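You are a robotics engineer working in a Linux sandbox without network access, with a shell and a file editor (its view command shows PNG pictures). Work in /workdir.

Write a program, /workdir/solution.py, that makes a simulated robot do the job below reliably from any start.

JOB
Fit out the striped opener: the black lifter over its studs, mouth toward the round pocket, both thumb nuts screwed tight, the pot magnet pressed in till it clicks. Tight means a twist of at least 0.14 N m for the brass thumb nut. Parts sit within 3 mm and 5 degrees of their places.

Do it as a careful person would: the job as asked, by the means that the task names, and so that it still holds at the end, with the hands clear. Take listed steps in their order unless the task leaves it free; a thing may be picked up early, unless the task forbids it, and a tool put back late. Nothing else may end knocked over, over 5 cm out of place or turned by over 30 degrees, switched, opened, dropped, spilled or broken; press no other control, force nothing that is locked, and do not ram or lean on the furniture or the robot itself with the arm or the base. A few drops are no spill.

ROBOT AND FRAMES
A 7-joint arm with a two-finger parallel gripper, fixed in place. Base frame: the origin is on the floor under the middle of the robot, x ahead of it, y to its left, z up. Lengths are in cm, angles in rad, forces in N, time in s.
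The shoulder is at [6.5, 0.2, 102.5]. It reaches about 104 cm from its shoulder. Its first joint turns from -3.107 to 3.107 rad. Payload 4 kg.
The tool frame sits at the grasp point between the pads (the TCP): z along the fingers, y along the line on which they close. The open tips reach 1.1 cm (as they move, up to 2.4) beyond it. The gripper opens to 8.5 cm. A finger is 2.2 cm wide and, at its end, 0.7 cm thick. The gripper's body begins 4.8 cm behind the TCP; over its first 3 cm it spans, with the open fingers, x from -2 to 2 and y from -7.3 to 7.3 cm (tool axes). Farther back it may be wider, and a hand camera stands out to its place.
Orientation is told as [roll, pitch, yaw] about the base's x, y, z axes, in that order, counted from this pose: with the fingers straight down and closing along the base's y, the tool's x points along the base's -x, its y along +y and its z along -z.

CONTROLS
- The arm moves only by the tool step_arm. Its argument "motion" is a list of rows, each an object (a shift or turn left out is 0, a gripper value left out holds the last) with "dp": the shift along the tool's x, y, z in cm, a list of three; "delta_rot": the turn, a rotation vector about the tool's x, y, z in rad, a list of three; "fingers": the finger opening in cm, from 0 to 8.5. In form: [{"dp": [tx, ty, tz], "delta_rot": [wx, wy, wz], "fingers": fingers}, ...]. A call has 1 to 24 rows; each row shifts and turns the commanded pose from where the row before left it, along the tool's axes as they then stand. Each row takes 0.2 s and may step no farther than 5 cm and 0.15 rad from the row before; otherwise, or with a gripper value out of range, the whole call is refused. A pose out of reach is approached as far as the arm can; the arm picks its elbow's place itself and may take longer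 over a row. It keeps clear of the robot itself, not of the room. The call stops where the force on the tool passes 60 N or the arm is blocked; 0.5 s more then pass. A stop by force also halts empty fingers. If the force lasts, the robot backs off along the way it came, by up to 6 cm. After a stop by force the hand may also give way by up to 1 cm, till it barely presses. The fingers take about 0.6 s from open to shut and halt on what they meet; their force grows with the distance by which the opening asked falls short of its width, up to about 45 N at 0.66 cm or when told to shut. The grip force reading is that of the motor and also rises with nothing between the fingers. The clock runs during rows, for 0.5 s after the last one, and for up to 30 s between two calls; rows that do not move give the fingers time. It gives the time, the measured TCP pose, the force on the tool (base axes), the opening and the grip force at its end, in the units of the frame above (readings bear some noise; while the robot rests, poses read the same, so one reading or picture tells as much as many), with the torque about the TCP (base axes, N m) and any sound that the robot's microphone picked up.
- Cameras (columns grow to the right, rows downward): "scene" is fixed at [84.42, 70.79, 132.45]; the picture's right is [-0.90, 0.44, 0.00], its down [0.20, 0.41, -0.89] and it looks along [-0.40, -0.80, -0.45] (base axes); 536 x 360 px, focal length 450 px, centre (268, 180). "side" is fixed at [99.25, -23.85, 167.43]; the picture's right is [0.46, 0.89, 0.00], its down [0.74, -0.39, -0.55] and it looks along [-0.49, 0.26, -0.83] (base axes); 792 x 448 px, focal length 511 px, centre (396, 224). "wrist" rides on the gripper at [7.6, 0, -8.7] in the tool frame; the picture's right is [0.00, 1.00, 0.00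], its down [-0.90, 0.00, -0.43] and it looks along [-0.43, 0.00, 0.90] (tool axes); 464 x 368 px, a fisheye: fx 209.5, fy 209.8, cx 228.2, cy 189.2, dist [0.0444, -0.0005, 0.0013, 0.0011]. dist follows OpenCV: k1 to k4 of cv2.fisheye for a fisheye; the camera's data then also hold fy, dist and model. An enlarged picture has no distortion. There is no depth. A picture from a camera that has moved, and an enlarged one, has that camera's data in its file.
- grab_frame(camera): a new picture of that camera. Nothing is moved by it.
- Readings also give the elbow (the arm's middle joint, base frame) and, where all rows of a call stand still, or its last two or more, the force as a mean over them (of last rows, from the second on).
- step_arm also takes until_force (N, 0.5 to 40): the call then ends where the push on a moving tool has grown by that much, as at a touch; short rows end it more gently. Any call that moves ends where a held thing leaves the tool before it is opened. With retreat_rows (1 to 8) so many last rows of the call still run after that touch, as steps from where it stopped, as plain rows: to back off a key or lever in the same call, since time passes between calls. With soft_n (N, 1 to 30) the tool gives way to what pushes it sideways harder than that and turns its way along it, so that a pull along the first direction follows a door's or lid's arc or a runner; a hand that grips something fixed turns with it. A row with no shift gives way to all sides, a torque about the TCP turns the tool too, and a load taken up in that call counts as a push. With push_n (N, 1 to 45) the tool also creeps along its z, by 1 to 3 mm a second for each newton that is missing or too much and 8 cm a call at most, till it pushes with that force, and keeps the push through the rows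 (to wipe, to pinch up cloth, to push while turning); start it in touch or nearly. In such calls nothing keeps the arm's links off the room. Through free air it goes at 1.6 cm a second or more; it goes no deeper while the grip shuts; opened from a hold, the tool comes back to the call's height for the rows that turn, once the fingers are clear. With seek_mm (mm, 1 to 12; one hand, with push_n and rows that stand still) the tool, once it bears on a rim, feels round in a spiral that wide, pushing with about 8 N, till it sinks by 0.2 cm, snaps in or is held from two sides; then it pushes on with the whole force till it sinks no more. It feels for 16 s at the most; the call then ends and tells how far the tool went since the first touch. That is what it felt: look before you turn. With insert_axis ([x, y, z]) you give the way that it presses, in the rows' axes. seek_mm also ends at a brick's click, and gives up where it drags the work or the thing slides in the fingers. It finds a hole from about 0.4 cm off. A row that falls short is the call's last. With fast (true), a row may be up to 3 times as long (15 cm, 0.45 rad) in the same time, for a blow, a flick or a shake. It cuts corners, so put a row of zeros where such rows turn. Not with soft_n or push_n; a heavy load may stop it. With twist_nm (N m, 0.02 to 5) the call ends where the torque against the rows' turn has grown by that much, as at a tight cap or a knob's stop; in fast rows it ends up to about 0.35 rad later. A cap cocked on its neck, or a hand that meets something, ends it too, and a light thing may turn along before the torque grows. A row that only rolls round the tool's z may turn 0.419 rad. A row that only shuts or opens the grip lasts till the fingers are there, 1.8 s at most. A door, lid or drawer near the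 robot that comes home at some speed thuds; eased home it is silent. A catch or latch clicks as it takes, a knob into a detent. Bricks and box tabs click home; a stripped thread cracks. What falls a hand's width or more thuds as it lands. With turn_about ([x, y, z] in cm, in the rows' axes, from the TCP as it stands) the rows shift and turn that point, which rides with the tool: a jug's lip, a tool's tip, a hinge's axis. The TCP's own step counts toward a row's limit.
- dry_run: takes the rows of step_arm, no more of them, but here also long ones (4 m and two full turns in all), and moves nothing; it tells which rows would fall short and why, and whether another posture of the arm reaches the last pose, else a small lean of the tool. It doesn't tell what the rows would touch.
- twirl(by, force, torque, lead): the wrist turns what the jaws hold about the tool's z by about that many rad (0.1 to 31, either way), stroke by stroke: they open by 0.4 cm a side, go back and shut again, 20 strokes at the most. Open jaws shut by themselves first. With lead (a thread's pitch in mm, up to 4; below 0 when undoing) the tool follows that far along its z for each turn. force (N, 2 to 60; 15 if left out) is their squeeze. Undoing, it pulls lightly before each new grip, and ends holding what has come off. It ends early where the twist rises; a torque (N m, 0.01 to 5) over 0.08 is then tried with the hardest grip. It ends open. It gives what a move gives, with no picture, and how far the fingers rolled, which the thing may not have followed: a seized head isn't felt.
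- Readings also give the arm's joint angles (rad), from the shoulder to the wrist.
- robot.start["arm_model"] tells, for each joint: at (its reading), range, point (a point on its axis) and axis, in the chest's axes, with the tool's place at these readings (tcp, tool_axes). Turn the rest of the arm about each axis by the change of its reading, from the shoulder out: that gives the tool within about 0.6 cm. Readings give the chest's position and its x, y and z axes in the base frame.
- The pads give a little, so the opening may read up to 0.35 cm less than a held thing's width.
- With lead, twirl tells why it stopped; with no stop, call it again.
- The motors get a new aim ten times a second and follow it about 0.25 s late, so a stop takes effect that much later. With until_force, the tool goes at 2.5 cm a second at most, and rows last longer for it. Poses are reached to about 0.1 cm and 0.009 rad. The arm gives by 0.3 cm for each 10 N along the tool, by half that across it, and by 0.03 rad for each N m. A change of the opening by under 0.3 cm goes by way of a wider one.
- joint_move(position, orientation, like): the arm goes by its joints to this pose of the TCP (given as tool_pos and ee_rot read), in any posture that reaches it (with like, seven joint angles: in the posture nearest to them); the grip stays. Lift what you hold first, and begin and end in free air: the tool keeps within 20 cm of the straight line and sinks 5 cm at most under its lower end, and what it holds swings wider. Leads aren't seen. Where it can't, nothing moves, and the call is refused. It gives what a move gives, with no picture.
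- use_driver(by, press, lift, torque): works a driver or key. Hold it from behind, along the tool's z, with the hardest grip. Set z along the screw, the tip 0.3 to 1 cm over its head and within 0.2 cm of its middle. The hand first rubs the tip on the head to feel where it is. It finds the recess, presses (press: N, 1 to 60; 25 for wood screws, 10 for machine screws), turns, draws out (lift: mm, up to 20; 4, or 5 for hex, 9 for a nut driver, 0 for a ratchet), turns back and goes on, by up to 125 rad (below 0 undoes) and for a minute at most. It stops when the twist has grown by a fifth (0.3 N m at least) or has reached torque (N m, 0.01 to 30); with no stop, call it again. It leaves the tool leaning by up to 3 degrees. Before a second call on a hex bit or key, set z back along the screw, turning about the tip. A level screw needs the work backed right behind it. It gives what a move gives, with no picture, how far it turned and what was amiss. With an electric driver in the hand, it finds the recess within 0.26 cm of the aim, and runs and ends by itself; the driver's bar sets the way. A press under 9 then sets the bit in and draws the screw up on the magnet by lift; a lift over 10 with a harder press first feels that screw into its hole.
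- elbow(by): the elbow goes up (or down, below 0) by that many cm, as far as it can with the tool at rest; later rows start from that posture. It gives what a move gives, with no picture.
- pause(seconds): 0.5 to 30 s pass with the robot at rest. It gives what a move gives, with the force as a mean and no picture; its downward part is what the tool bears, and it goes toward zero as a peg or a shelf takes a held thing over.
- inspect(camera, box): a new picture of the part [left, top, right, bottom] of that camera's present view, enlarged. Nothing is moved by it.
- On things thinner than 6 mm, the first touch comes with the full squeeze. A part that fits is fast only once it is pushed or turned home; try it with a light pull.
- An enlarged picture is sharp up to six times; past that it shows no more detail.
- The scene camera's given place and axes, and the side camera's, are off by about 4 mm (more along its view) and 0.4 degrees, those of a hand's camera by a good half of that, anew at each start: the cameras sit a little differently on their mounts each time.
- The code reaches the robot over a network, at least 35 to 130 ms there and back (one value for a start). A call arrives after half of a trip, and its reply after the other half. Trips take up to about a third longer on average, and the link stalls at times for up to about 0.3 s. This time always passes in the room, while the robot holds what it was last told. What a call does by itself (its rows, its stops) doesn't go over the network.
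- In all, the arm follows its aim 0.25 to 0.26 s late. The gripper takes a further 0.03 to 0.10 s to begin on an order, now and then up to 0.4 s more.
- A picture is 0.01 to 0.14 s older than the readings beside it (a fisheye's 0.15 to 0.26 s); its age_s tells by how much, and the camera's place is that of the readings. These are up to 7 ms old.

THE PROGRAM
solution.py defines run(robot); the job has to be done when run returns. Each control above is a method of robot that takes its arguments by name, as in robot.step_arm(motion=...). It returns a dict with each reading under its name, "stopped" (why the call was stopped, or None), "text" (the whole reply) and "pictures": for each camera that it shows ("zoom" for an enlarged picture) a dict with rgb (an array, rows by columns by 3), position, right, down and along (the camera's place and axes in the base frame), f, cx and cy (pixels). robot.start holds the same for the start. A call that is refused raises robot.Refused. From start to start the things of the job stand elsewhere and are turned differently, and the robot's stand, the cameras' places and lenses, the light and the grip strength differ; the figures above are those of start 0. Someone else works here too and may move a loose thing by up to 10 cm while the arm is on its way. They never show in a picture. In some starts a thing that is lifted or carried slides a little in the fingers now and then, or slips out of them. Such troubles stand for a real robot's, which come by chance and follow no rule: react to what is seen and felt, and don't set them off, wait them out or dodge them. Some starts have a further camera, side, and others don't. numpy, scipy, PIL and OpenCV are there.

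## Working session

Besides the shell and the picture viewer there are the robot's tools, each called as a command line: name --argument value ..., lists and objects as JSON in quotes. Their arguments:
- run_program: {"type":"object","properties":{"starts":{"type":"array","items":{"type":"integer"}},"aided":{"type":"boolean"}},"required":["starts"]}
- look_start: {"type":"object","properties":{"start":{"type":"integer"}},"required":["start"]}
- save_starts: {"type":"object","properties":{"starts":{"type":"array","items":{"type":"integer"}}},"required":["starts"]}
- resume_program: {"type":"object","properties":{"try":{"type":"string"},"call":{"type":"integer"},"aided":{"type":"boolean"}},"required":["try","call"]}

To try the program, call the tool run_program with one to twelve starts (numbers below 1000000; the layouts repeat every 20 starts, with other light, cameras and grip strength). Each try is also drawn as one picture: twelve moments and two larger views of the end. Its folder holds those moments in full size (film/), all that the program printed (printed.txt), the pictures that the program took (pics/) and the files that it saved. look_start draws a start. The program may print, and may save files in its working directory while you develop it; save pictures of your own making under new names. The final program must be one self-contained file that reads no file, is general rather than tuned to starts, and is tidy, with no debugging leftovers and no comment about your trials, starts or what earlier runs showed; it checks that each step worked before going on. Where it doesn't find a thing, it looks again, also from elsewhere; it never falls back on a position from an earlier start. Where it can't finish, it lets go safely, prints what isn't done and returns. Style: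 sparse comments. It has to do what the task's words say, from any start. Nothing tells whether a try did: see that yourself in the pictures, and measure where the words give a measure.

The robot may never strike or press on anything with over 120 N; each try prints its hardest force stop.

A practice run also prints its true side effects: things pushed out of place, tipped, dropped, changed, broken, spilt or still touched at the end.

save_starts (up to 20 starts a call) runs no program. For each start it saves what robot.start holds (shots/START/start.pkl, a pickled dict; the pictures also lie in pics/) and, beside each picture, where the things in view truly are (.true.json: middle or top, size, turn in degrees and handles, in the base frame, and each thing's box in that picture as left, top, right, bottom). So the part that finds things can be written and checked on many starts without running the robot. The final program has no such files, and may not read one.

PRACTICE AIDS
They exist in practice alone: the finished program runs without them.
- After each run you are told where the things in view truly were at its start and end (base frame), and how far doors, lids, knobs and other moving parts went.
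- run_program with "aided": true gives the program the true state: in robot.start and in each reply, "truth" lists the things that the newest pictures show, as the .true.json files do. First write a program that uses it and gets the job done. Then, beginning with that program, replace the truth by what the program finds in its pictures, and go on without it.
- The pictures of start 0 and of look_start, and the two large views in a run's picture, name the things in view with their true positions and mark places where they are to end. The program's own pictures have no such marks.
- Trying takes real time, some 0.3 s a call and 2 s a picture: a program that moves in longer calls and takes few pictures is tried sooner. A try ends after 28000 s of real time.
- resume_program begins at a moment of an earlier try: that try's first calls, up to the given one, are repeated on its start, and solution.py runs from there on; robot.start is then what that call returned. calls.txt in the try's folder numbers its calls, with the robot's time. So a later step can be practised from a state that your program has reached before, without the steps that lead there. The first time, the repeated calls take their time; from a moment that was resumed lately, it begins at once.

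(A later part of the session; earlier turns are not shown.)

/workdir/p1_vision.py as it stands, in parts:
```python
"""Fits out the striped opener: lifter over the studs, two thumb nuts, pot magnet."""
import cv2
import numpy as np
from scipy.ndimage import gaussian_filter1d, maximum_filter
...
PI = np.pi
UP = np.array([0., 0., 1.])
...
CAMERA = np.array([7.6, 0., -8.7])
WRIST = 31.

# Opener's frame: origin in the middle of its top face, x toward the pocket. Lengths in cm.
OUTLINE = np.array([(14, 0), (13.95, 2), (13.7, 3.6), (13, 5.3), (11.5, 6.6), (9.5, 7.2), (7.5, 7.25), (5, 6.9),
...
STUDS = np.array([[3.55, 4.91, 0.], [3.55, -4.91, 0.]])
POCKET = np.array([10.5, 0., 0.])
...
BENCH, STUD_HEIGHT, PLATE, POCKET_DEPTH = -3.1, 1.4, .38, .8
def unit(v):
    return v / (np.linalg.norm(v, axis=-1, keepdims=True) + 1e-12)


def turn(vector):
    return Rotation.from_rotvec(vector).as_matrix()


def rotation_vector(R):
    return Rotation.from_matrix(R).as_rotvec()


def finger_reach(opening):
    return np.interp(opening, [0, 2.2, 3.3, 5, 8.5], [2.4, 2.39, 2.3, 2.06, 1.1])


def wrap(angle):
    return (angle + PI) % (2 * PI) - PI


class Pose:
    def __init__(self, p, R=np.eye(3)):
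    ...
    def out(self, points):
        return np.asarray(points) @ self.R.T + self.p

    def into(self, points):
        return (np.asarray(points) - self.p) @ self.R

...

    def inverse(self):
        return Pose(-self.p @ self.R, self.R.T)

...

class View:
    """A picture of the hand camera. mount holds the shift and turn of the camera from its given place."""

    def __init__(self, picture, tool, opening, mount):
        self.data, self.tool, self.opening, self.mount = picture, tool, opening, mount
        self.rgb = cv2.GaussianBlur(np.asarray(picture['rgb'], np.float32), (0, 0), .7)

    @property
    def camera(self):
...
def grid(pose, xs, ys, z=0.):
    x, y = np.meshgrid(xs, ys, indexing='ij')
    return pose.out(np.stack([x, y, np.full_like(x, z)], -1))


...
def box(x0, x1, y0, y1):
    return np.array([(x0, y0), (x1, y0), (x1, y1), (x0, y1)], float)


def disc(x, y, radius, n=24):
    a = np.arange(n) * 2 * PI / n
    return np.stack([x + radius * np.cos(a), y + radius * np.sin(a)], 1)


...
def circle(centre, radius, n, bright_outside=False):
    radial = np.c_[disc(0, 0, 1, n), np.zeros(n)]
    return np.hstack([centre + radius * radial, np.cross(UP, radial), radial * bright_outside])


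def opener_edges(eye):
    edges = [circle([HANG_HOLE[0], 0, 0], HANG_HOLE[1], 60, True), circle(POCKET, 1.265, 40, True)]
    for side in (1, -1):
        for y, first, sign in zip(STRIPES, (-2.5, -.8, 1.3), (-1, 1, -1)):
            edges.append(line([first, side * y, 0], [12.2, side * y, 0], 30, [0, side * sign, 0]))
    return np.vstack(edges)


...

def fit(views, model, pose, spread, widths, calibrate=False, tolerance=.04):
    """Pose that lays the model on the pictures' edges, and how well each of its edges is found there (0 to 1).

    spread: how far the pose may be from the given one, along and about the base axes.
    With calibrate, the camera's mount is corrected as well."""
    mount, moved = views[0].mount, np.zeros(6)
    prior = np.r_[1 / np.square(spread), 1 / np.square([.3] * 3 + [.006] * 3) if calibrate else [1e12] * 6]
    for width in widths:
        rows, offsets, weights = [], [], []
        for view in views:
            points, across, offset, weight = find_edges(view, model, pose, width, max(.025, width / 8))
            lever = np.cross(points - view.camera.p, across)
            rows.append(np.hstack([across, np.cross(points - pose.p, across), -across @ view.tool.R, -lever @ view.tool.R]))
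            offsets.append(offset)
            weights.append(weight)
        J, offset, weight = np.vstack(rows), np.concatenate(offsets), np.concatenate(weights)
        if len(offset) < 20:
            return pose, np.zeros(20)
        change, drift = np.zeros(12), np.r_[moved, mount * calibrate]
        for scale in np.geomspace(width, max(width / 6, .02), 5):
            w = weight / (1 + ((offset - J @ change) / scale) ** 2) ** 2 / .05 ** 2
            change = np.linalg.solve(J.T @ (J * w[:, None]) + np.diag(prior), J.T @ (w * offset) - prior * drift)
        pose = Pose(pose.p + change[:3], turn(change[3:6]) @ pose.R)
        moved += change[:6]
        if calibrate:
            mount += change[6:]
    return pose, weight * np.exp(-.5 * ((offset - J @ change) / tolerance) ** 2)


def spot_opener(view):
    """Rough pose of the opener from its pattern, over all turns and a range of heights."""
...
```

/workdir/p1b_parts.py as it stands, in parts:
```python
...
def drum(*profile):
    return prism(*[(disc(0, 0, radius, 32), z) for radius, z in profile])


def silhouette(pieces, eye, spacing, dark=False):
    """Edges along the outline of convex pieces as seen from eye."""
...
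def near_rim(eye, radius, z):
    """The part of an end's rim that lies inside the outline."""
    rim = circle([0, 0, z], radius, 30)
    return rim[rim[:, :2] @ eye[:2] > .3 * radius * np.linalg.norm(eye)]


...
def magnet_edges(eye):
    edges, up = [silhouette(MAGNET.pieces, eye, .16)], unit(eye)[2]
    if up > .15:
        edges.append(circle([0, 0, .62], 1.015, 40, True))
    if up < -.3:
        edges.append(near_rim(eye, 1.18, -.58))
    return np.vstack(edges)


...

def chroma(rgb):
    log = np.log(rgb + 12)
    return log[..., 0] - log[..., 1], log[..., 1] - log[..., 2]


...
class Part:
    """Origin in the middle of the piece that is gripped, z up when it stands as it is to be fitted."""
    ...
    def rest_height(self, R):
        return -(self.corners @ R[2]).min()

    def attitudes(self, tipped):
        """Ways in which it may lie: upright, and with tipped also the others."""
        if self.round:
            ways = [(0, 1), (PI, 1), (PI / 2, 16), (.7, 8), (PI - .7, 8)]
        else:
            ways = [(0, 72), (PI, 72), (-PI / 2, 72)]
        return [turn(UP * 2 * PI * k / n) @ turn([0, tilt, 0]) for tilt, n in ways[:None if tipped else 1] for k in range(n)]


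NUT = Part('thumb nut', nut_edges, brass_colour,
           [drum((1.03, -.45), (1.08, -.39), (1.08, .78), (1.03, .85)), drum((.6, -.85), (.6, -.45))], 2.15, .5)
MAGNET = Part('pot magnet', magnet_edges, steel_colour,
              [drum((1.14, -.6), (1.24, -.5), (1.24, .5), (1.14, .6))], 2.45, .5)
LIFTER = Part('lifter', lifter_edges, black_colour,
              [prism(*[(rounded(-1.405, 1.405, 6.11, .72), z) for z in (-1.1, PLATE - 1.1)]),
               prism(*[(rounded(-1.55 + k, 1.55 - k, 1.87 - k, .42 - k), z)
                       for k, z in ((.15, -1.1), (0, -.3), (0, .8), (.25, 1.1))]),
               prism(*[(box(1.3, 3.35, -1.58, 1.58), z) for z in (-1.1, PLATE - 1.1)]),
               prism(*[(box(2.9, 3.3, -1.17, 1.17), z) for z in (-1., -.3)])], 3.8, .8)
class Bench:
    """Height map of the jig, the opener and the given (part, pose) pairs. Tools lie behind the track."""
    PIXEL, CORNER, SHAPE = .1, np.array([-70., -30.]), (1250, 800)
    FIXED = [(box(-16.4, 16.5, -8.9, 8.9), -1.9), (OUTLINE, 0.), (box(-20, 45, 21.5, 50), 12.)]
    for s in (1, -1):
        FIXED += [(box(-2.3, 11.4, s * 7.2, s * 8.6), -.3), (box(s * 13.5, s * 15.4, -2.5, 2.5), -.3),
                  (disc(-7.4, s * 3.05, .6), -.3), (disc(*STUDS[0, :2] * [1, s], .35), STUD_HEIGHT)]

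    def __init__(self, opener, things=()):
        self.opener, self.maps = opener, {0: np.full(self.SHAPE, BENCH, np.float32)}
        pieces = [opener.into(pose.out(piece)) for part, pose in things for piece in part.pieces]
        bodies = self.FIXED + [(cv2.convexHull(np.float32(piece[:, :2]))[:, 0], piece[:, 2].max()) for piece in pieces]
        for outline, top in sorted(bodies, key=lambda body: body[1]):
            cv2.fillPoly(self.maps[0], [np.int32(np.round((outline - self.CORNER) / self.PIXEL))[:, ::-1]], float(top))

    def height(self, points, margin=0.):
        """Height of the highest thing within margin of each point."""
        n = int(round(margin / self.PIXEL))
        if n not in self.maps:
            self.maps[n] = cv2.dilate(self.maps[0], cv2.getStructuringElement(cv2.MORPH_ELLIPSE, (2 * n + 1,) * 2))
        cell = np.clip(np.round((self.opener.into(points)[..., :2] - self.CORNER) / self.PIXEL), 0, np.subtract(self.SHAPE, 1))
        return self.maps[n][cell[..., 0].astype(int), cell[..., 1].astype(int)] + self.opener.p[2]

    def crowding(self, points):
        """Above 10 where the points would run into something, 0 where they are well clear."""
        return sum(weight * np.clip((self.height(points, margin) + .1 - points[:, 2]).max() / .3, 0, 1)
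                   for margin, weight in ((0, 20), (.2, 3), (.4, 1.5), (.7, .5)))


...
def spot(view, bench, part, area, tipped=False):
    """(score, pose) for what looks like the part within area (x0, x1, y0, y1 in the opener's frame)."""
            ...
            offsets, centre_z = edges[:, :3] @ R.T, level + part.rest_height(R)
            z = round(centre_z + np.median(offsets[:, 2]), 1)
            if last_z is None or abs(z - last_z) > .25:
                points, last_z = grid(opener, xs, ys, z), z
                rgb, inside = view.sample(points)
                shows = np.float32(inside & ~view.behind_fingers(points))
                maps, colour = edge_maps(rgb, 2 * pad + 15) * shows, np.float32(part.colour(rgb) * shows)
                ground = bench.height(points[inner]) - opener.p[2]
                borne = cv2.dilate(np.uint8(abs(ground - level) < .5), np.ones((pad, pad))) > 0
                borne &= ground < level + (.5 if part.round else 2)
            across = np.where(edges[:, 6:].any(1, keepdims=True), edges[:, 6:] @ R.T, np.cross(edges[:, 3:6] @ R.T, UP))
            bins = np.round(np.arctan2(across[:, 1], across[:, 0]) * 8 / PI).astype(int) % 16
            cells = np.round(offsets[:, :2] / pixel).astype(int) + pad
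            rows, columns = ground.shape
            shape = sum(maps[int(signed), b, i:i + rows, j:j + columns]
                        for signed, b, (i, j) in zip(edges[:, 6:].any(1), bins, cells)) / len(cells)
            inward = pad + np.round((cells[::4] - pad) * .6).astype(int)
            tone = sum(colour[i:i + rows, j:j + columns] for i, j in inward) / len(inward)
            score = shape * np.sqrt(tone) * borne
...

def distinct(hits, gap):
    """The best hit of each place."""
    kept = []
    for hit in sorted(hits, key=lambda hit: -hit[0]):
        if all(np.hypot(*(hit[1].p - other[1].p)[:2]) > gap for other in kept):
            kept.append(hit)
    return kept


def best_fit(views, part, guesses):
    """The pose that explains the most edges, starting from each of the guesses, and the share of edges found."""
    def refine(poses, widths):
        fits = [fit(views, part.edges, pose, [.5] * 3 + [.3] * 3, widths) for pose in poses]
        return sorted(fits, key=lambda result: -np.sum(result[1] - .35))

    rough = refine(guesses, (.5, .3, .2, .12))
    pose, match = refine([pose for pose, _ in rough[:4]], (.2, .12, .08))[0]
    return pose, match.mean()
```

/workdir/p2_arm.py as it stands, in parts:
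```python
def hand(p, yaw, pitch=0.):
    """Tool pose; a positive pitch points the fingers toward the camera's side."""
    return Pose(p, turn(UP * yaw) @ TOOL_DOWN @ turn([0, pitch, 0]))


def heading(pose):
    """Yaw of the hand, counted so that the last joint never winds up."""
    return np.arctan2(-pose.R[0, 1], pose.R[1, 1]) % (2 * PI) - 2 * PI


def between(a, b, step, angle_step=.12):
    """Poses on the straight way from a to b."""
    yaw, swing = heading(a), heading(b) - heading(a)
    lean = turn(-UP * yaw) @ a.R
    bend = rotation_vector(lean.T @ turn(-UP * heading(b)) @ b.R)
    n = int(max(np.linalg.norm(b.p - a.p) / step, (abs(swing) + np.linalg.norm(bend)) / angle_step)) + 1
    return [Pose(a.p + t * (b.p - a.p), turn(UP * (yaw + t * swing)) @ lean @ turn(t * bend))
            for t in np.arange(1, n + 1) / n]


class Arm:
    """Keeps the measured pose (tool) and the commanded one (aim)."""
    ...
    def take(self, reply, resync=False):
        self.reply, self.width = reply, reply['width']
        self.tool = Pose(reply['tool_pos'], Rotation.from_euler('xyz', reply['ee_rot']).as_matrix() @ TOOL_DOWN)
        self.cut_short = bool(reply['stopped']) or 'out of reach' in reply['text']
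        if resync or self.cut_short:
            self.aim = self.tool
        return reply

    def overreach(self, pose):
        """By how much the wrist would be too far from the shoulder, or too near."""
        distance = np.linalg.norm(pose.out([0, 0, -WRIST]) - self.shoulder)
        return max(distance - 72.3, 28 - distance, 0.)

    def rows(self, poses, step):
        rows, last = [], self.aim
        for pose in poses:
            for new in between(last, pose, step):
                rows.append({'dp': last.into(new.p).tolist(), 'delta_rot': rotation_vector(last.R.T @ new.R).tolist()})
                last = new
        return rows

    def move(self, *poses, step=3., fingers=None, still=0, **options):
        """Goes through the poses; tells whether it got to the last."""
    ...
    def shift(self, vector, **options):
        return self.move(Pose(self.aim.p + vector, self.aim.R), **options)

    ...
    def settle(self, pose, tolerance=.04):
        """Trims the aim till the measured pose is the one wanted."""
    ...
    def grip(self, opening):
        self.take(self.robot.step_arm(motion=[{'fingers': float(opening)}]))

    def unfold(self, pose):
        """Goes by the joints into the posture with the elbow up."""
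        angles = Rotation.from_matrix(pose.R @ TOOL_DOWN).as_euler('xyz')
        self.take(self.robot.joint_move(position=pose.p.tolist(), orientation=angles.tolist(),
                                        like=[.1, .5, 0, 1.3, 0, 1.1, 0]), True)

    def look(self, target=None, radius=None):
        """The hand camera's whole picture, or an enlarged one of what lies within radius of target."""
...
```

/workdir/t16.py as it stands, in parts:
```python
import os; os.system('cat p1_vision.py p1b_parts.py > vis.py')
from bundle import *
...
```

```bash
cd /workdir && python3 - <<'E'
s=open('p1_vision.py').read()
s=s.replace("def fit(views, model, pose, spread, widths, calibrate=False, tolerance=.04):","def fit(views, model, pose, spread, widths, axes=np.eye(3), calibrate=False):")
s=s.replace("along and about the base axes.","along and about the axes.")
s=s.replace("rows.append(np.hstack([across, np.cross(points - pose.p, across), -across @ view.tool.R, -lever @ view.tool.R]))",
"rows.append(np.hstack([across @ axes, np.cross(points - pose.p, across) @ axes,\n                                   -across @ view.tool.R, -lever @ view.tool.R]))")
s=s.replace("pose = Pose(pose.p + change[:3], turn(change[3:6]) @ pose.R)","pose = Pose(pose.p + axes @ change[:3], turn(axes @ change[3:6]) @ pose.R)")
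s=s.replace("/ tolerance) ** 2)","/ .04) ** 2)")
s=s.replace("""def wrap(angle):
    return (angle + PI) % (2 * PI) - PI


""","")
s=s.replace("""    def inverse(self):""","""    def moved(self, vector):
        return Pose(self.p + vector, self.R)

    def inverse(self):""")
s=s.replace("WRIST = 31.\n","WRIST = 31.\nFIXED = 1e-4\n")
open('p1_vision.py','w').write(s)

s=open('p1b_parts.py').read()
s=s.replace("[drum((1.14, -.6), (1.24, -.5), (1.24, .5), (1.14, .6))]","[drum((1.11, -.6), (1.23, -.48), (1.23, .53), (1.16, .6))]").replace("near_rim(eye, 1.18, -.58)","near_rim(eye, 1.19, -.6)")
s=s.replace("FIXED = [(box(-16.4","BODIES = [(box(-16.4").replace("        FIXED += [","        BODIES += [").replace("self.FIXED +","self.BODIES +").replace("                  (disc(-7.4","                   (disc(-7.4")
a=s.index("    def attitudes"); b=s.index("NUT = Part(")
s=s[:a]+'''    def attitudes(self, tipped):
        """Ways in which it may lie: upright, and with tipped also the others."""
        ways = [(0, 1), (PI, 1), (PI / 2, 16), (.7, 8), (PI - .7, 8)] if self.round else [(0, 72)]
        return [turn(UP * 2 * PI * k / n) @ turn([0, tilt, 0])
                for tilt, n in (ways if tipped else ways[:1]) for k in range(n)]


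'''+s[b:]
s=s.replace('''def chroma(rgb):''','''def site_edges(eye):
    """The opener's edges and those of its studs."""
    edges = [opener_edges(eye)]
    for foot in STUDS:
        stud = np.vstack([silhouette([drum((.28, .3), (.28, 1.32), (.21, 1.4))], eye - foot, .08),
                          circle(UP * STUD_HEIGHT, .21, 16)])
        edges.append(stud[stud[:, 2] > .5] + np.r_[foot, np.zeros(6)])
    return np.vstack(edges)


def chroma(rgb):''')
s=s.replace('''                borne = cv2.dilate(np.uint8(abs(ground - level) < .5), np.ones((pad, pad))) > 0
                borne &= ground < level + (.5 if part.round else 2)
''','''                ground = np.minimum(ground, 0)
                borne = cv2.dilate(np.uint8(abs(ground - level) < .5), np.ones((pad, pad))) > 0
                borne &= ground < level + (.5 if part.round else 2)
''')
a=s.index("def best_fit")
s=s[:a]+'''def evidence(match):
    return np.sum(match - .35)


def best_fit(views, bench, part, guesses):
    """The pose that explains the most edges, starting from each of the guesses, and the share of edges found."""
    def refine(poses, widths):
        fits = [fit(views, part.edges, pose, [.5] * 3 + [.3] * 3, widths) for pose in poses]
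        fits = [(pose, match) for pose, match in fits
                if pose.p[2] - part.rest_height(pose.R) > bench.opener.p[2] + BENCH - .4]
        return sorted(fits, key=lambda result: -evidence(result[1]))

    fits = refine([pose for pose, _ in refine(guesses, (.5, .3, .2, .12))[:4]], (.2, .12, .08))
    return (fits[0][0], fits[0][1].mean()) if fits else (None, 0.)
'''
open('p1b_parts.py','w').write(s)

s=open('p2_arm.py').read()
a=s.index("def heading"); b=s.index("def between")
s=s[:a]+'''def azimuth(p):
    return np.arctan2(p[1], p[0])


def swing(pose):
    """Turn of the hand from the yaw at which its camera is on the side away from the robot."""
    return (np.arctan2(-pose.R[0, 1], pose.R[1, 1]) - azimuth(pose.p)) % (2 * PI) - PI


def heading(pose):
    """Yaw of the hand, counted so that the last joint never winds up."""
    return azimuth(pose.p) - PI + swing(pose)


def with_camera_at(p, yaw, pitch):
    return hand(p, yaw, pitch) @ Pose(-CAMERA)


def hand_points(opening):
    """Points on the fingers, the gripper's body, the wrist and the camera, in the tool frame."""
    def slab(x0, x1, y0, y1, z, nx, ny):
        return grid(Pose([0, 0, 0]), np.linspace(x0, x1, nx), np.linspace(y0, y1, ny), z).reshape(-1, 3)

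    slabs = [slab(-half, half, s * opening / 2, s * (opening / 2 + thick), finger_reach(opening) - back, 6, 3)
             for back, half, thick in ((0, 1.1, .7), (.6, 1.1, .7), (1.2, 1.1, .9), (2, 1.1, 1.3), (3, 1.1, 1.7),
                                       (4, 1.3, 2.2), (5.5, 1.6, 3.5)) for s in (1, -1)]
    slabs += [slab(-2, 2, -7.3, 7.3, -4.8, 3, 9), slab(-3.8, 3.8, -7.3, 7.3, -7.8, 3, 9)]
    slabs += [slab(-4.7, 4.7, -4.7, 4.7, z, 3, 5) for z in (-12, -16, -21, -26, -31)]
    return np.vstack(slabs + [slab(5.5, 10, -2.3, 2.3, z, 4, 4) for z in (-6.8, -11)])


'''+s[b:]
s=s.replace("yaw, swing = heading(a)","yaw, sweep = heading(a)").replace("abs(swing) +","abs(sweep) +").replace("t * swing","t * sweep")
a=s.index("    def overreach"); b=s.index("    def rows")
s=s[:a]+'''    def overreach(self, pose):
        return max(np.linalg.norm(pose.out([0, 0, -WRIST]) - self.shoulder) - 72., 0.)

    def within_reach(self, pose):
        return pose.moved(-1.2 * self.overreach(pose) * unit(pose.p * [1, 1, 0]))

    def strain(self, pose):
        """Above 10 where the arm can't take the pose, small where it is at ease."""
        near = np.linalg.norm(pose.out([0, 0, -WRIST]) - self.shoulder) < 30
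        wound = abs(swing(pose)) - 2.4 + max(pose.R[2, 0], 0) * 1.15
        return 20 * near + 20 * min(self.overreach(pose), 2) + 100 * max(wound, 0) + .1 * abs(swing(pose))

'''+s[b:]
s=s.replace("self.move(Pose(self.aim.p + vector, self.aim.R), **options)","self.move(self.aim.moved(vector), **options)")
open('p2_arm.py','w').write(s)
E
cat > p3_job.py <<'E'


class Setback(Exception):
    """The step in hand has to begin again; near is where its part was last."""

    def __init__(self, reason, near=None):
        super().__init__(reason)
        self.near = near


class Job:
    LEANS = (-PI / 6, PI / 3)
    TWIST = .24

    def __init__(self, robot):
        self.robot, self.arm = robot, Arm(robot)
        self.opener = self.held = self.in_hand = None
        self.fitted, self.loose, self.failed_grasps = [], [], []

    @property
    def clear_height(self):
        return self.opener.p[2] + 6.2

    def bench(self, loose=True):
        return Bench(self.opener, self.fitted + (self.loose if loose else []))

    def view_from(self, pose, target=None, radius=None):
        self.arm.travel(self.arm.within_reach(pose), self.clear_height, step=4., fingers=8.5, still=2)
        return self.arm.look(target, radius)

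    # Finding things

    def find_opener(self):
        """Finds the opener, and calibrates the hand camera on it from several sides."""
        arm, spread = self.arm, [1, 1, 2, FIXED, FIXED, .1]
        for x, y in ((58, 5), (52, 22), (52, -15), (44, 5), (66, 5)):
            arm.unfold(with_camera_at([x, y, 122], -PI, .25))
            arm.move(arm.aim, fingers=8.5, still=2)
            view = arm.look()
            score, guess = spot_opener(view)
            if score < .6:
                continue
            self.opener = fit([view], opener_edges, guess, spread, (.6, .6, .4, .3))[0]
            top = self.opener.p
            views = [self.view_from(with_camera_at(top + offset, yaw * PI, pitch), top, 15)
                     for offset, yaw, pitch in (((4, 0, 26), -1, .1), ((0, 0, 22), -1, .45), ((0, 12, 24), -.5, -.2),
                                                ((0, -3, 24), -.5, .3), ((-6, 0, 22), -1, .2), ((0, -10, 24), -1.5, -.1))]
            self.opener, match = fit(views, opener_edges, self.opener, spread, (.6, .5, .4, .3, .2, .1, .1), calibrate=True)
            if match.mean() > .55:
                return
            arm.mount[:] = 0
        raise Setback('the opener was not found')

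    def overlook(self, part, x, y, height, reach):
        """Looks down from a place in the opener's frame, notes the loose things there and returns hits for the part."""
        eye = self.opener.out([x, y, BENCH + height])
        view = self.view_from(with_camera_at(eye, azimuth(eye) / 2 - PI, .07), eye - UP * height, .65 * height)
        area, bench = (x - reach, x + reach, y - reach, y + reach), self.bench(False)
        self.loose = [(p, pose) for p, pose in self.loose if abs(self.opener.into(pose.p)[:2] - [x, y]).max() > reach - 3]
        wanted = []
        for kind, count, clearly in ((LIFTER, 1, .5), (NUT, 2, .7), (MAGNET, 1, .78)):
            if sum(p is kind for p, _ in self.fitted) < count:
                hits = [hit for hit in distinct(spot(view, bench, kind, area, kind is part), kind.radius)
                        if not any(p is kind and gap(pose, hit[1]) < 1.2 for p, pose in self.fitted)]
                self.loose += [(kind, pose) for score, pose in hits[:count] if score > clearly]
                wanted = hits if kind is part else wanted
        return wanted

    def measure(self, part, guess):
        """The part's pose from close pictures, or None if it isn't there. Begins above it."""
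        bench, size = self.bench(False), part.radius + 2.5
        views = [self.arm.look(guess.p, size)]
        x, y, _ = self.opener.into(guess.p)
        hits = [pose for _, pose in spot(views[0], bench, part, (x - 1.6, x + 1.6, y - 1.6, y + 1.6), True)]
        if not hits:
            return None
        if part.round:
            hits = hits[:30] + [Pose([*hits[0].p[:2], bench.height(hits[0].p) + part.rest_height(R)], R)
                                for R in part.attitudes(True)[:2]]
        else:
            hits = [pose @ Pose.level([0, 0, 0], yaw) for pose in hits[:6] for yaw in (0, PI)]
        for side in (0., 1.3, -1.3):
            above = hand([*hits[0].p[:2], self.clear_height], azimuth(guess.p) - PI + side)
            views.append(self.view_from(above @ Pose([3, 0, 0]), hits[0].p, size))
            if side == 0:
                pose, score = best_fit(views, bench, part, [pose for pose in hits if pose.tilt < .1][:12])
                if score > .62 and pose.tilt < .1:
                    break
        else:
            if not part.round:
                hits += [pose @ Pose([0, 0, .4], turn(lean)) for pose in hits[:4]
                         for lean in ([.2, 0, 0], [-.2, 0, 0], [0, .35, 0], [0, -.35, 0])]
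            pose, score = best_fit(views, bench, part, hits)
        if score < .45:
            return None
        if pose.tilt < (.08 if part.round else .03):
            level = Pose.level(pose.p, pose.yaw)
            pose = fit(views, part.edges, level, [.2, .2, .2, FIXED, FIXED, .05], (.12, .08))[0]
        return pose

    def search_around(self, part, point, rejected, tries):
        for _ in range(tries):
            x, y, _ = self.opener.into(point)
            hits = [pose for score, pose in self.overlook(part, x, y, 26, 12)
                    if score > .42 and all(gap(pose, other) > 1.5 for other in rejected)]
            if not hits:
                return None
            if gap(hits[0], Pose(point)) > 3:
                self.overlook(part, *self.opener.into(hits[0].p)[:2], 26, 12)
            pose = self.measure(part, hits[0])
            if pose is not None:
                self.loose = [(p, other) for p, other in self.loose if gap(pose, other) > (2 if part.round else 3)]
                return pose
            rejected.append(hits[0])

    def locate(self, part, near):
        """Looks where the part was last, then over the whole bench, then again from other places."""
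        for places in (((24, 2), (-3, 2), (-30, 2)), ((12, 8), (-15, 8), (-40, 8)), ((28, -2), (9, -2), (-10, -2), (-29, -2))):
            rejected = []
            pose = None if near is None else self.search_around(part, near, rejected, 3)
            if pose is not None:
                return pose
            hits = distinct([hit for x, y in places for hit in self.overlook(part, x, y, 32, 19)], part.radius)
            for _, guess in [hit for hit in hits if all(gap(hit[1], other) > 1.5 for other in rejected)][:4]:
                pose = self.search_around(part, guess.p, rejected, 2)
                if pose is not None:
                    return pose
        raise Setback('it was not found')

    # Gripping and carrying

    def grasps(self, part, pose, pitches):
        """(cost, tool pose, opening) for grips at these pitches, across the part's axis or along it."""
        bench, axis, floor = self.bench(), pose.R[:, 2], pose.p[2] - part.rest_height(pose.R)
        if part.round:
            ring = np.c_[disc(0, 0, 1, 36), np.zeros(36)]
            lines = [(unit(y - axis * (y @ axis)), part.width) for y in ring if abs(y @ axis) < .25]
            lines += [(s * axis, np.ptp(part.corners[:, 2])) for s in (1, -1) if abs(axis[2]) < .25]
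        else:
            lines = [(s * pose.R[:, 1], part.width) for s in (1, -1)]
        for (y, width), pitch in itertools.product(lines, pitches):
            x = unit(np.cross(UP, y))
            R = np.array([x, y, np.cross(x, y)]).T @ turn([0, pitch, 0])
            leaning = abs(pitch) > .4
            sideways = [-.9 if pitch > 0 else -.25] if leaning else [0, .3, -.3, .55, -.55]
            for aside, higher, play in itertools.product(sideways, (0, .25, .5), (1.3, .6)):
                tips = R[2] @ [-aside, 0, 0] - 1.1 * abs(R[2, 0]) - width / 2 * abs(R[2, 1])
                depth = (floor + (.22 if leaning else part.tip_height) + higher - pose.p[2] - tips) / R[2, 2]
                tool = Pose(pose.p + R @ [-aside, 0, depth - finger_reach(width)], R)
                points = np.vstack([hand_points(width + play), hand_points(width)[:72]])
                cost = bench.crowding(tool.out(points)) + self.arm.strain(tool) + self.arm.strain(tool.moved(3 * UP))
                cost += 2 * abs(aside - sideways[0]) + 6 * higher + .8 * (play < 1)
                cost += sum(2 for other in self.failed_grasps if np.linalg.norm(other.R - R) < .4)
                yield cost, tool, width, width + play

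    def pick(self, part, pose, tool, width, opening):
        arm = self.arm
        above = tool.moved(UP * (2 * part.rest_height(pose.R) + .6))
        arm.travel(above, self.clear_height, fingers=opening, still=2)
        seen, match = fit([arm.look(pose.p, part.radius + 2)], part.edges, pose, [.3, .3, .03, .01, .01, .03], (.3, .15, .08))
        if match.mean() < (.45 if pose.tilt < .3 else .33):
            raise Setback('it has moved', pose.p)
        tool, above = (seen @ pose.inverse() @ at for at in (tool, above))
        arm.settle(above, .08)
        if not arm.move(tool.moved(.15 * UP), step=.6, until_force=5) and arm.tool.p[2] > tool.p[2] + .45:
            self.failed_grasps.append(tool)
            raise Setback('something is in the way of the fingers', pose.p)
        arm.settle(tool, .08)
        arm.grip(0)
        if not width - .45 < arm.width < width + .3:
            self.failed_grasps.append(tool)
            arm.grip(opening)
            raise Setback('the grip missed', pose.p)
        centred = seen.moved(-arm.tool.R[:, 1] * arm.tool.into(seen.p)[1])
        view = arm.look(seen.p, part.radius + 2)
        self.held = part
        self.in_hand = arm.tool.inverse() @ fit([view], part.edges, centred, [.3, .3, .01, .003, .003, .03], (.3, .15, .08))[0]

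    def check_hold(self):
        if self.arm.width < .9 or 'left the tool' in self.arm.reply['text']:
            self.held = None
            raise Setback('it slipped out', self.arm.tool.p)

    def carry(self, tool, height):
        for _ in range(3):
            arrived = self.arm.travel(tool, height, step=2., still=2)
            self.check_hold()
            if arrived:
                return

    def look_at_held(self):
        """Measures where the part now is between the fingers."""
        part, tool = self.held, self.arm.tool
        known = tool @ self.in_hand
        views = [self.arm.look(known.p, part.radius + 2)]
        pose, match = fit(views, part.edges, known, [.2, .2, .01, .003, .003, .02], (.15, .08), tool.R)
        starts = [tool @ Pose(self.in_hand.p + [x, 0, z], turn([0, pitch, 0]) @ self.in_hand.R)
                  for x, z, pitch in itertools.product((0, -.5, .5), (0, .5), (0, -.3, .3))]
        slid, other = max((fit(views, part.edges, start, [.5, .1, .5, .02, .3, .02], (.4, .25, .15, .08), tool.R)
                           for start in starts), key=lambda result: evidence(result[1]))
        if other.mean() > match.mean() + .08:
            pose, match = slid, other
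        self.in_hand = tool.inverse() @ pose
        return match.mean()

    def set_down(self, R):
        """Lays the held part on a free spot of the bench, with the hand at the rotation R but for its yaw."""
        arm, part, bench, options = self.arm, self.held, self.bench(), []
        open_hand, here = hand_points(arm.width + 1.3), self.opener.into(arm.tool.out(self.in_hand.p))[:2]
        spots = [here] + [(x, y) for x in (-33, -29, -25, -22, 22, 25) for y in (-7, -3, 1, 5, 8)]
        for (x, y), yaw in itertools.product(spots, np.arange(24) * PI / 12):
            tool = Pose([0, 0, 0], turn(UP * yaw) @ R)
            lowest = min((tool @ self.in_hand).out(part.corners)[:, 2].min(), tool.out(open_hand)[:, 2].min() - .15)
            place = self.opener.out([x, y, BENCH])
            tool = tool.moved(place - tool.out(self.in_hand.p) * [1, 1, 0] - lowest * UP)
            pose = tool @ self.in_hand
            cost = bench.crowding(tool.out(open_hand)) + arm.strain(tool) + .02 * np.hypot(*(here - [x, y]))
            cost += sum(weight for margin, weight in ((.5, 20), (2.5, 3), (4, 1))
                        if bench.height(pose.out(part.corners), margin).max() > place[2] + .2)
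            cost += 3 * abs(pose.R[:, 2] @ unit(place * [1, 1, 0])) + 5 * (not (-8 < y < 10 and -36 < x < 27))
            options.append((cost, tool, np.hypot(*(here - [x, y]))))
        _, tool, distance = min(options, key=lambda option: option[0])
        self.carry(tool.moved(UP * .6), self.clear_height if distance > 1 else max(tool.p[2], arm.tool.p[2]) + 2)
        arm.move(tool.moved(-.3 * UP), step=.15, until_force=2.5)
        near, self.held = arm.tool.out(self.in_hand.p), None
        arm.grip(arm.width + 1.3)
        arm.shift(UP * 4, step=1.)
        return near

    def turn_over(self, part, pose):
        """Brings a tipped part a quarter turn nearer to upright, or to a spot where that can be done."""
        options = []
        for cost, tool, width, opening in self.grasps(part, pose, (0, *self.LEANS)):
            pitch, axis = np.arcsin(tool.R[2, 0]), tool.R.T @ pose.R[:, 2]
            for end in (0, *self.LEANS):
                R = hand([0, 0, 0], 0, end).R
                tilt = np.arccos(np.clip(R[2] @ axis, -1, 1))
                if end * pitch < -.1 or abs(end) + abs(pitch) < .3:
                    options.append((cost + 7 * tilt + 4 * abs(np.sin(2 * tilt)), R, tool, width, opening))
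        _, R, *grasp = min(options, key=lambda option: option[0])
        self.pick(part, pose, *grasp)
        return self.set_down(R)

    def take_upright(self, part, pose, seat):
        """Grips the part so that it can be seated; tells whether there is such a grip."""
        options = []
        for cost, tool, width, opening in self.grasps(part, pose, (0, .25, -.25) + ((.6, -.5) if pose.tilt > .3 else ())):
            askew = np.arccos(np.clip(-tool.R[:, 2] @ pose.R[:, 2], -1, 1))
            if askew < .4 and width == part.width:
                cost += 6 * askew + (0 if part.round else self.arm.strain(seat @ pose.inverse() @ tool))
                options.append((cost, tool, width, opening))
        if options:
            self.pick(part, pose, *min(options, key=lambda option: option[0])[1:])
        return bool(options)

    # Fitting

    def holding_at(self, pose):
        """Tool pose that puts the held part at pose; a round part may be turned any way about its axis."""
        tool = pose @ self.in_hand.inverse()
        if self.held.round:
            tool = Pose.level(pose.p, azimuth(pose.p) - PI - heading(tool)) @ Pose(tool.p - pose.p, tool.R)
        return tool

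    def insert(self, seat, depth):
        """Lowers the held part by depth onto its studs or into its pocket, to the pose seat in the opener's frame."""
        arm, part = self.arm, self.held
        for attempt in range(5):
            tool = self.holding_at(self.opener @ seat)
            back = -unit(tool.R[:, 0] * [1, 1, 0]) * 2
            self.carry(Pose([*(tool.p + back)[:2], self.clear_height], tool.R), self.clear_height)
            site = arm.look(self.opener.out(seat.p), part.radius + 3)
            self.opener = fit([site], site_edges, self.opener, [.1, .1, FIXED, FIXED, FIXED, .002], (.2, .12, .08))[0]
            if self.look_at_held() < .4 or (self.in_hand.R[2, 2] > -.9):
                raise Setback('it is askew in the fingers', self.set_down(self.upright_hand()))
            tool = self.holding_at(self.opener @ seat)
            self.carry(tool.moved(UP * (depth + .9)), self.clear_height)
            self.look_at_held()
            tool = self.holding_at(self.opener @ seat)
            arm.settle(tool.moved(UP * (depth + .3)))
            self.check_hold()
            arm.shift(-UP * (depth + .55), step=.15, until_force=6)
            self.check_hold()
            if arm.tool.p[2] > tool.p[2] + depth / 2 and attempt:
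                arm.take(self.robot.step_arm(motion=[{}] * 4, push_n=9, seek_mm=3), True)
                self.check_hold()
            if arm.tool.p[2] < tool.p[2] + min(depth / 2, .3):
                self.held = None
                arm.aim = arm.tool
                arm.grip(arm.width + 1.2)
                return
            arm.shift(UP * (depth + .5), step=.4)
        raise Setback('it does not go in', self.set_down(self.upright_hand()))

    def upright_hand(self):
        axis = self.in_hand.R[:, 2]
        return hand([0, 0, 0], 0, np.clip(np.arctan2(axis[0], -axis[2]), *self.LEANS)).R

    def bring(self, part, seat, depth, near):
        """Takes the part from wherever it lies to the seat."""
        for _ in range(6):
            pose = self.locate(part, near)
            off = (self.opener @ seat).inverse() @ pose
            if np.hypot(*off.p[:2]) < .2 and off.p[2] < depth / 2 and off.tilt < .1 and (part.round or abs(off.yaw) < .1):
                return
            if self.take_upright(part, pose, self.opener @ seat):
                return self.insert(seat, depth)
            near = self.turn_over(part, pose)
            self.arm.travel(hand([*near[:2], self.clear_height + 6], azimuth(near) - PI), self.clear_height + 4)
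            self.arm.unfold(self.arm.aim)
        raise Setback('it would not stand upright', near)

    def inspect_seated(self, part, seat):
        """The part's pose relative to the seat, from two sides."""
        goal = self.opener @ seat
        views = [self.view_from(hand(goal.p * [1, 1, 0] + UP * (self.clear_height + 1), azimuth(goal.p) - PI + side),
                                goal.p, part.radius + 3) for side in (.8, -.8)]
        self.opener = fit(views, opener_edges, self.opener, [.1, .1, FIXED, FIXED, FIXED, .003], (.2, .12, .08))[0]
        goal = self.opener @ seat
        pose, score = best_fit(views, self.bench(False), part, [goal.moved(UP * z) for z in (0, .4, .8)])
        if score < .4:
            raise Setback('it is not on its place', goal.p)
        return goal.inverse() @ pose

    def fit_lifter(self, near):
        seat = Pose(STUDS.mean(0) + 1.1 * UP)
        self.bring(LIFTER, seat, STUD_HEIGHT, near)
        off = self.inspect_seated(LIFTER, seat)
        if np.linalg.norm(off.p) > .2 or np.linalg.norm(rotation_vector(off.R)) > .06:
            raise Setback('it does not lie flat over the studs', self.opener.out(seat.p))
        self.fitted.append((LIFTER, self.opener @ seat))

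    def fit_nut(self, near, stud):
        arm, seat, travel = self.arm, Pose(stud + UP * (PLATE + .85)), .62
        self.bring(NUT, seat.moved(UP * travel), .45, near)
        for _ in range(3):
            off = self.inspect_seated(NUT, seat)
            if np.hypot(*off.p[:2]) > .3 or off.tilt > .25 or off.p[2] > travel + .3:
                raise Setback('it is not on its stud', self.opener.out(seat.p))
            axis = self.opener.out(seat.p + UP * (off.p[2] + NUT.tip_height - .85 + finger_reach(NUT.width)))
            arm.travel(hand(axis + 2.5 * UP, azimuth(axis) - PI), self.clear_height, fingers=3.2)
            arm.move(hand(axis, azimuth(axis) - PI), step=.6, until_force=6)
            tight = self.screw(axis)
            arm.grip(3.4)
            arm.shift(UP * 3, step=1.)
            if tight and self.inspect_seated(NUT, seat).p[2] < .17:
                self.fitted.append((NUT, self.opener @ seat))
                return
        raise Setback('it does not come tight', self.opener.out(seat.p))

    def screw(self, axis):
        """Runs the nut down and tightens it; tells whether it then resists the twist."""
        arm = self.arm
        for _ in range(6):
            arm.settle(hand([*axis[:2], arm.tool.p[2]], heading(arm.tool)))
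            arm.take(self.robot.twirl(by=12.5, force=15, torque=self.TWIST, lead=1.), True)
            if arm.cut_short:
                break
        for _ in range(6):
            arm.grip(3.2)
            arm.settle(hand([*axis[:2], arm.tool.p[2]], azimuth(axis) - PI + .5))
            slack = arm.take(self.robot.pause(seconds=.5))['torque'][2]
            arm.grip(0)
            twists = []
            for _ in range(20):
                arm.move(arm.aim @ Pose([0, 0, 0], turn([0, 0, .05])), still=2, twist_nm=self.TWIST)
                twists.append(arm.reply['torque'][2] - slack)
                if np.mean(twists[-2:]) > self.TWIST - .03 and len(twists) > 1:
                    return True
            if np.mean(sorted(twists)[-5:]) > .16:
                return True
        return False

    def fit_magnet(self, near):
        arm, seat = self.arm, Pose(POCKET + UP * (.6 - POCKET_DEPTH))
        self.bring(MAGNET, seat.moved(UP * .35), .45, near)
        arm.shift(UP * 2, step=1.)
        for force in (15, 30):
            home = self.opener.out(seat.p + UP * (.6 + finger_reach(0)))
            press = hand(home, azimuth(home) - PI)
            arm.travel(press.moved(UP * 2), self.clear_height)
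            arm.grip(0)
            arm.settle(press.moved(UP * 1.2), .08)
            arm.move(press.moved(-UP * 1.2), step=.15, until_force=force)
            clicked = 'snap' in arm.reply['text'] or 'click' in arm.reply['text']
            arm.shift(UP * 3, step=1.)
            off = self.inspect_seated(MAGNET, seat)
            if np.hypot(*off.p[:2]) > .4:
                break
            if off.p[2] < .15 and (clicked or force > 15):
                self.fitted.append((MAGNET, self.opener @ seat))
                return
        raise Setback('it does not click home', self.opener.out(seat.p))

    def withdraw(self):
        """Puts down what is held and takes the open hand clear."""
        if self.held is not None and self.arm.width > .9:
            self.set_down(self.upright_hand())
        self.held = None
        if self.opener is not None:
            self.arm.move(Pose([*self.arm.aim.p[:2], max(self.arm.aim.p[2], self.clear_height + 2)], self.arm.aim.R), step=1.5)
            self.arm.grip(8.5)


def run(robot):
    job = Job(robot)
    steps = [('find the opener', lambda near: job.find_opener()),
             ('put the lifter over the studs', job.fit_lifter),
             ('screw the first thumb nut tight', lambda near: job.fit_nut(near, STUDS[0])),
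             ('screw the second thumb nut tight', lambda near: job.fit_nut(near, STUDS[1])),
             ('press the magnet in', job.fit_magnet)]
    near, setbacks = None, 0
    while steps and setbacks < 12:
        name, step = steps[0]
        try:
            step(near)
            steps, near, setbacks, job.failed_grasps = steps[1:], None, 0, []
        except Setback as setback:
            print(f'Could not yet {name}: {setback}.')
            near, setbacks = setback.near, setbacks + (1 if setback.near is not None else 6)
    job.withdraw()
    print('Not done: ' + '; '.join(name for name, _ in steps) + '.' if steps else 'The opener is fitted out.')
E
python3 - <<'E'
s=open('/workdir/p1_vision.py').read()
s=s.replace('import cv2\n','import itertools\n\nimport cv2\n',1)
s=s.replace('''class View:''','''def gap(a, b):
    return np.hypot(*(a.p - b.p)[:2])


class View:''')
open('/workdir/p1_vision.py','w').write(s)
s=open('/workdir/p1b_parts.py').read()
s=s.replace("def distinct(hits, gap):","def distinct(hits, apart):").replace("all(np.hypot(*(hit[1].p - other[1].p)[:2]) > gap for other in kept)","all(gap(hit[1], other[1]) > apart for other in kept)")
open('/workdir/p1b_parts.py','w').write(s)
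s=open('/workdir/p2_arm.py').read()
s=s.replace("def hand_points(opening):","@functools.lru_cache(None)\ndef hand_points(opening):")
open('/workdir/p2_arm.py','w').write(s)
s=open('/workdir/p1_vision.py').read()
s=s.replace('import itertools\n','import functools\nimport itertools\n',1)
open('/workdir/p1_vision.py','w').write(s)
E
cat > dev.py <<'E'

# ---------------- development harness ----------------
import pickle, time, traceback
np.set_printoptions(precision=3,suppress=True,linewidth=220)
_L=open('log.txt','w'); _PICS=[]; _S={'t':0,'depth':0,'job':None,'truth':None}
def _f(v):
    if isinstance(v,Pose): return '<%s y%.1f t%.1f>'%(np.round(v.p,2).tolist(),np.degrees(v.yaw),np.degrees(v.tilt))
    if isinstance(v,Part): return v.name
    if isinstance(v,(float,np.floating)): return '%.3f'%v
    if isinstance(v,np.ndarray): return np.round(v,2).tolist().__repr__() if v.size<10 else 'm%.2f/%d'%(v.mean(),v.size)
    if isinstance(v,(list,tuple)): return '['+', '.join(_f(x) for x in v[:4])+(' ..%d'%len(v) if len(v)>4 else '')+']'
    if isinstance(v,View): return 'V%d'%getattr(v,'n',-1)
    if isinstance(v,(Job,Arm,Bench)): return ''
    return getattr(v,'__name__',None) or repr(v)
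def log(*a):
    _L.write('%6.1f %s%s\n'%(_S['t'],'  '*_S['depth'],' '.join(x if isinstance(x,str) else _f(x) for x in a))); _L.flush()
def _wrap(owner,name,quiet=False,after=None):
    f=getattr(owner,name) if not isinstance(owner,dict) else owner[name]
    def g(*a,**k):
        if not quiet: log('>',name,*a)
        _S['depth']+=1; q=_S.get('quiet'); _S['quiet']=q or name in('best_fit','look_at_held')
        try: r=f(*a,**k)
        finally: _S['depth']-=1; _S['quiet']=q
        if not(name=='fit' and q) and (r is not None or not quiet): log('<',name,*( [a[0],a[1]] if name=='fit' else []),r,*(after(*a) if after else []))
        return r
    if isinstance(owner,dict): owner[name]=g
    else: setattr(owner,name,g)
for _n in ('find_opener','measure','locate','pick','set_down','turn_over','insert','inspect_seated','screw','fit_lifter','fit_nut','fit_magnet'): _wrap(Job,_n)
_wrap(Job,'overlook',True); _wrap(Job,'look_at_held',True,lambda j:[j.in_hand.p,'pitch',float(np.degrees(np.arctan2(j.in_hand.R[0,2],-j.in_hand.R[2,2])))])
_wrap(globals(),'fit',True); _wrap(globals(),'best_fit',True)
_take=Arm.take
def _tk(self,r,resync=False):
    _take(self,r,resync); _S['t']=r['t']
    extra=[l for l in r['text'].split('\n') if l.split(':')[0] not in ('t','tool_pos','ee_rot','ft_force','torque','width','finger_force','joint angles','elbow','chest position','chest axes',"joints allow a turn about the tool's z of",'mean force')]
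    log('.',r['tool_pos'].__repr__(),r['ee_rot'].__repr__(),'F',repr(r['ft_force']),'T',repr(r['torque']),'w',r['width'],'j',np.array(r['joint angles'])[[2,3,5,6]],' | '.join(extra)[:260])
    return r
Arm.take=_tk
_look=Arm.look
def _lk(self,*a):
    v=_look(self,*a); v.n=len(_PICS); d=dict(v.data); d['jpg']=cv2.imencode('.jpg',np.asarray(d.pop('rgb'))[:,:,::-1],[1,96])[1]
    j=_S['job']; d.update(tool_pos=v.tool.p,tool_rot=v.tool.R,width=v.opening,mount=self.mount.copy(),t=_S['t'],opener=None if j.opener is None else (j.opener.p,j.opener.R),truth=_S['truth']); _PICS.append(d)
    log('pic',v,*([(t['name'][-6:]+repr(t['centre'])+' y%d t%d'%(t['yaw'],t['tilt'])) for t in _S['truth'] if t['name'] in('black lifter','brass thumb nut','pot magnet')] if _S['truth'] else []))
    return v
Arm.look=_lk
_init=Job.__init__
def _in(self,robot): _S['job']=self; _init(self,robot)
Job.__init__=_in
class _R:
    def __init__(s,r): s._r=r
    def __getattr__(s,n):
        f=getattr(s._r,n)
        if n not in('inspect','grab_frame'): return f
        def g(**k):
            r=f(**k); _S['truth']=r.get('truth'); return r
        return g
_run=run
def run(robot):
    try: _run(_R(robot))
    except Exception: log(traceback.format_exc()); print(traceback.format_exc()[-600:])
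    pickle.dump(_PICS,open('pics.pkl','wb'))
E
cat > build.sh <<'E'
#!/bin/sh
cd /workdir; cat p1_vision.py p1b_parts.py p2_arm.py p3_job.py > main.py; cat main.py "$@" > solution.py; python3 -m pyflakes main.py 2>/dev/null; python3 -c "import main"; wc -l main.py
E
chmod +x build.sh; ./build.sh dev.py
```

```text
1057 main.py
```

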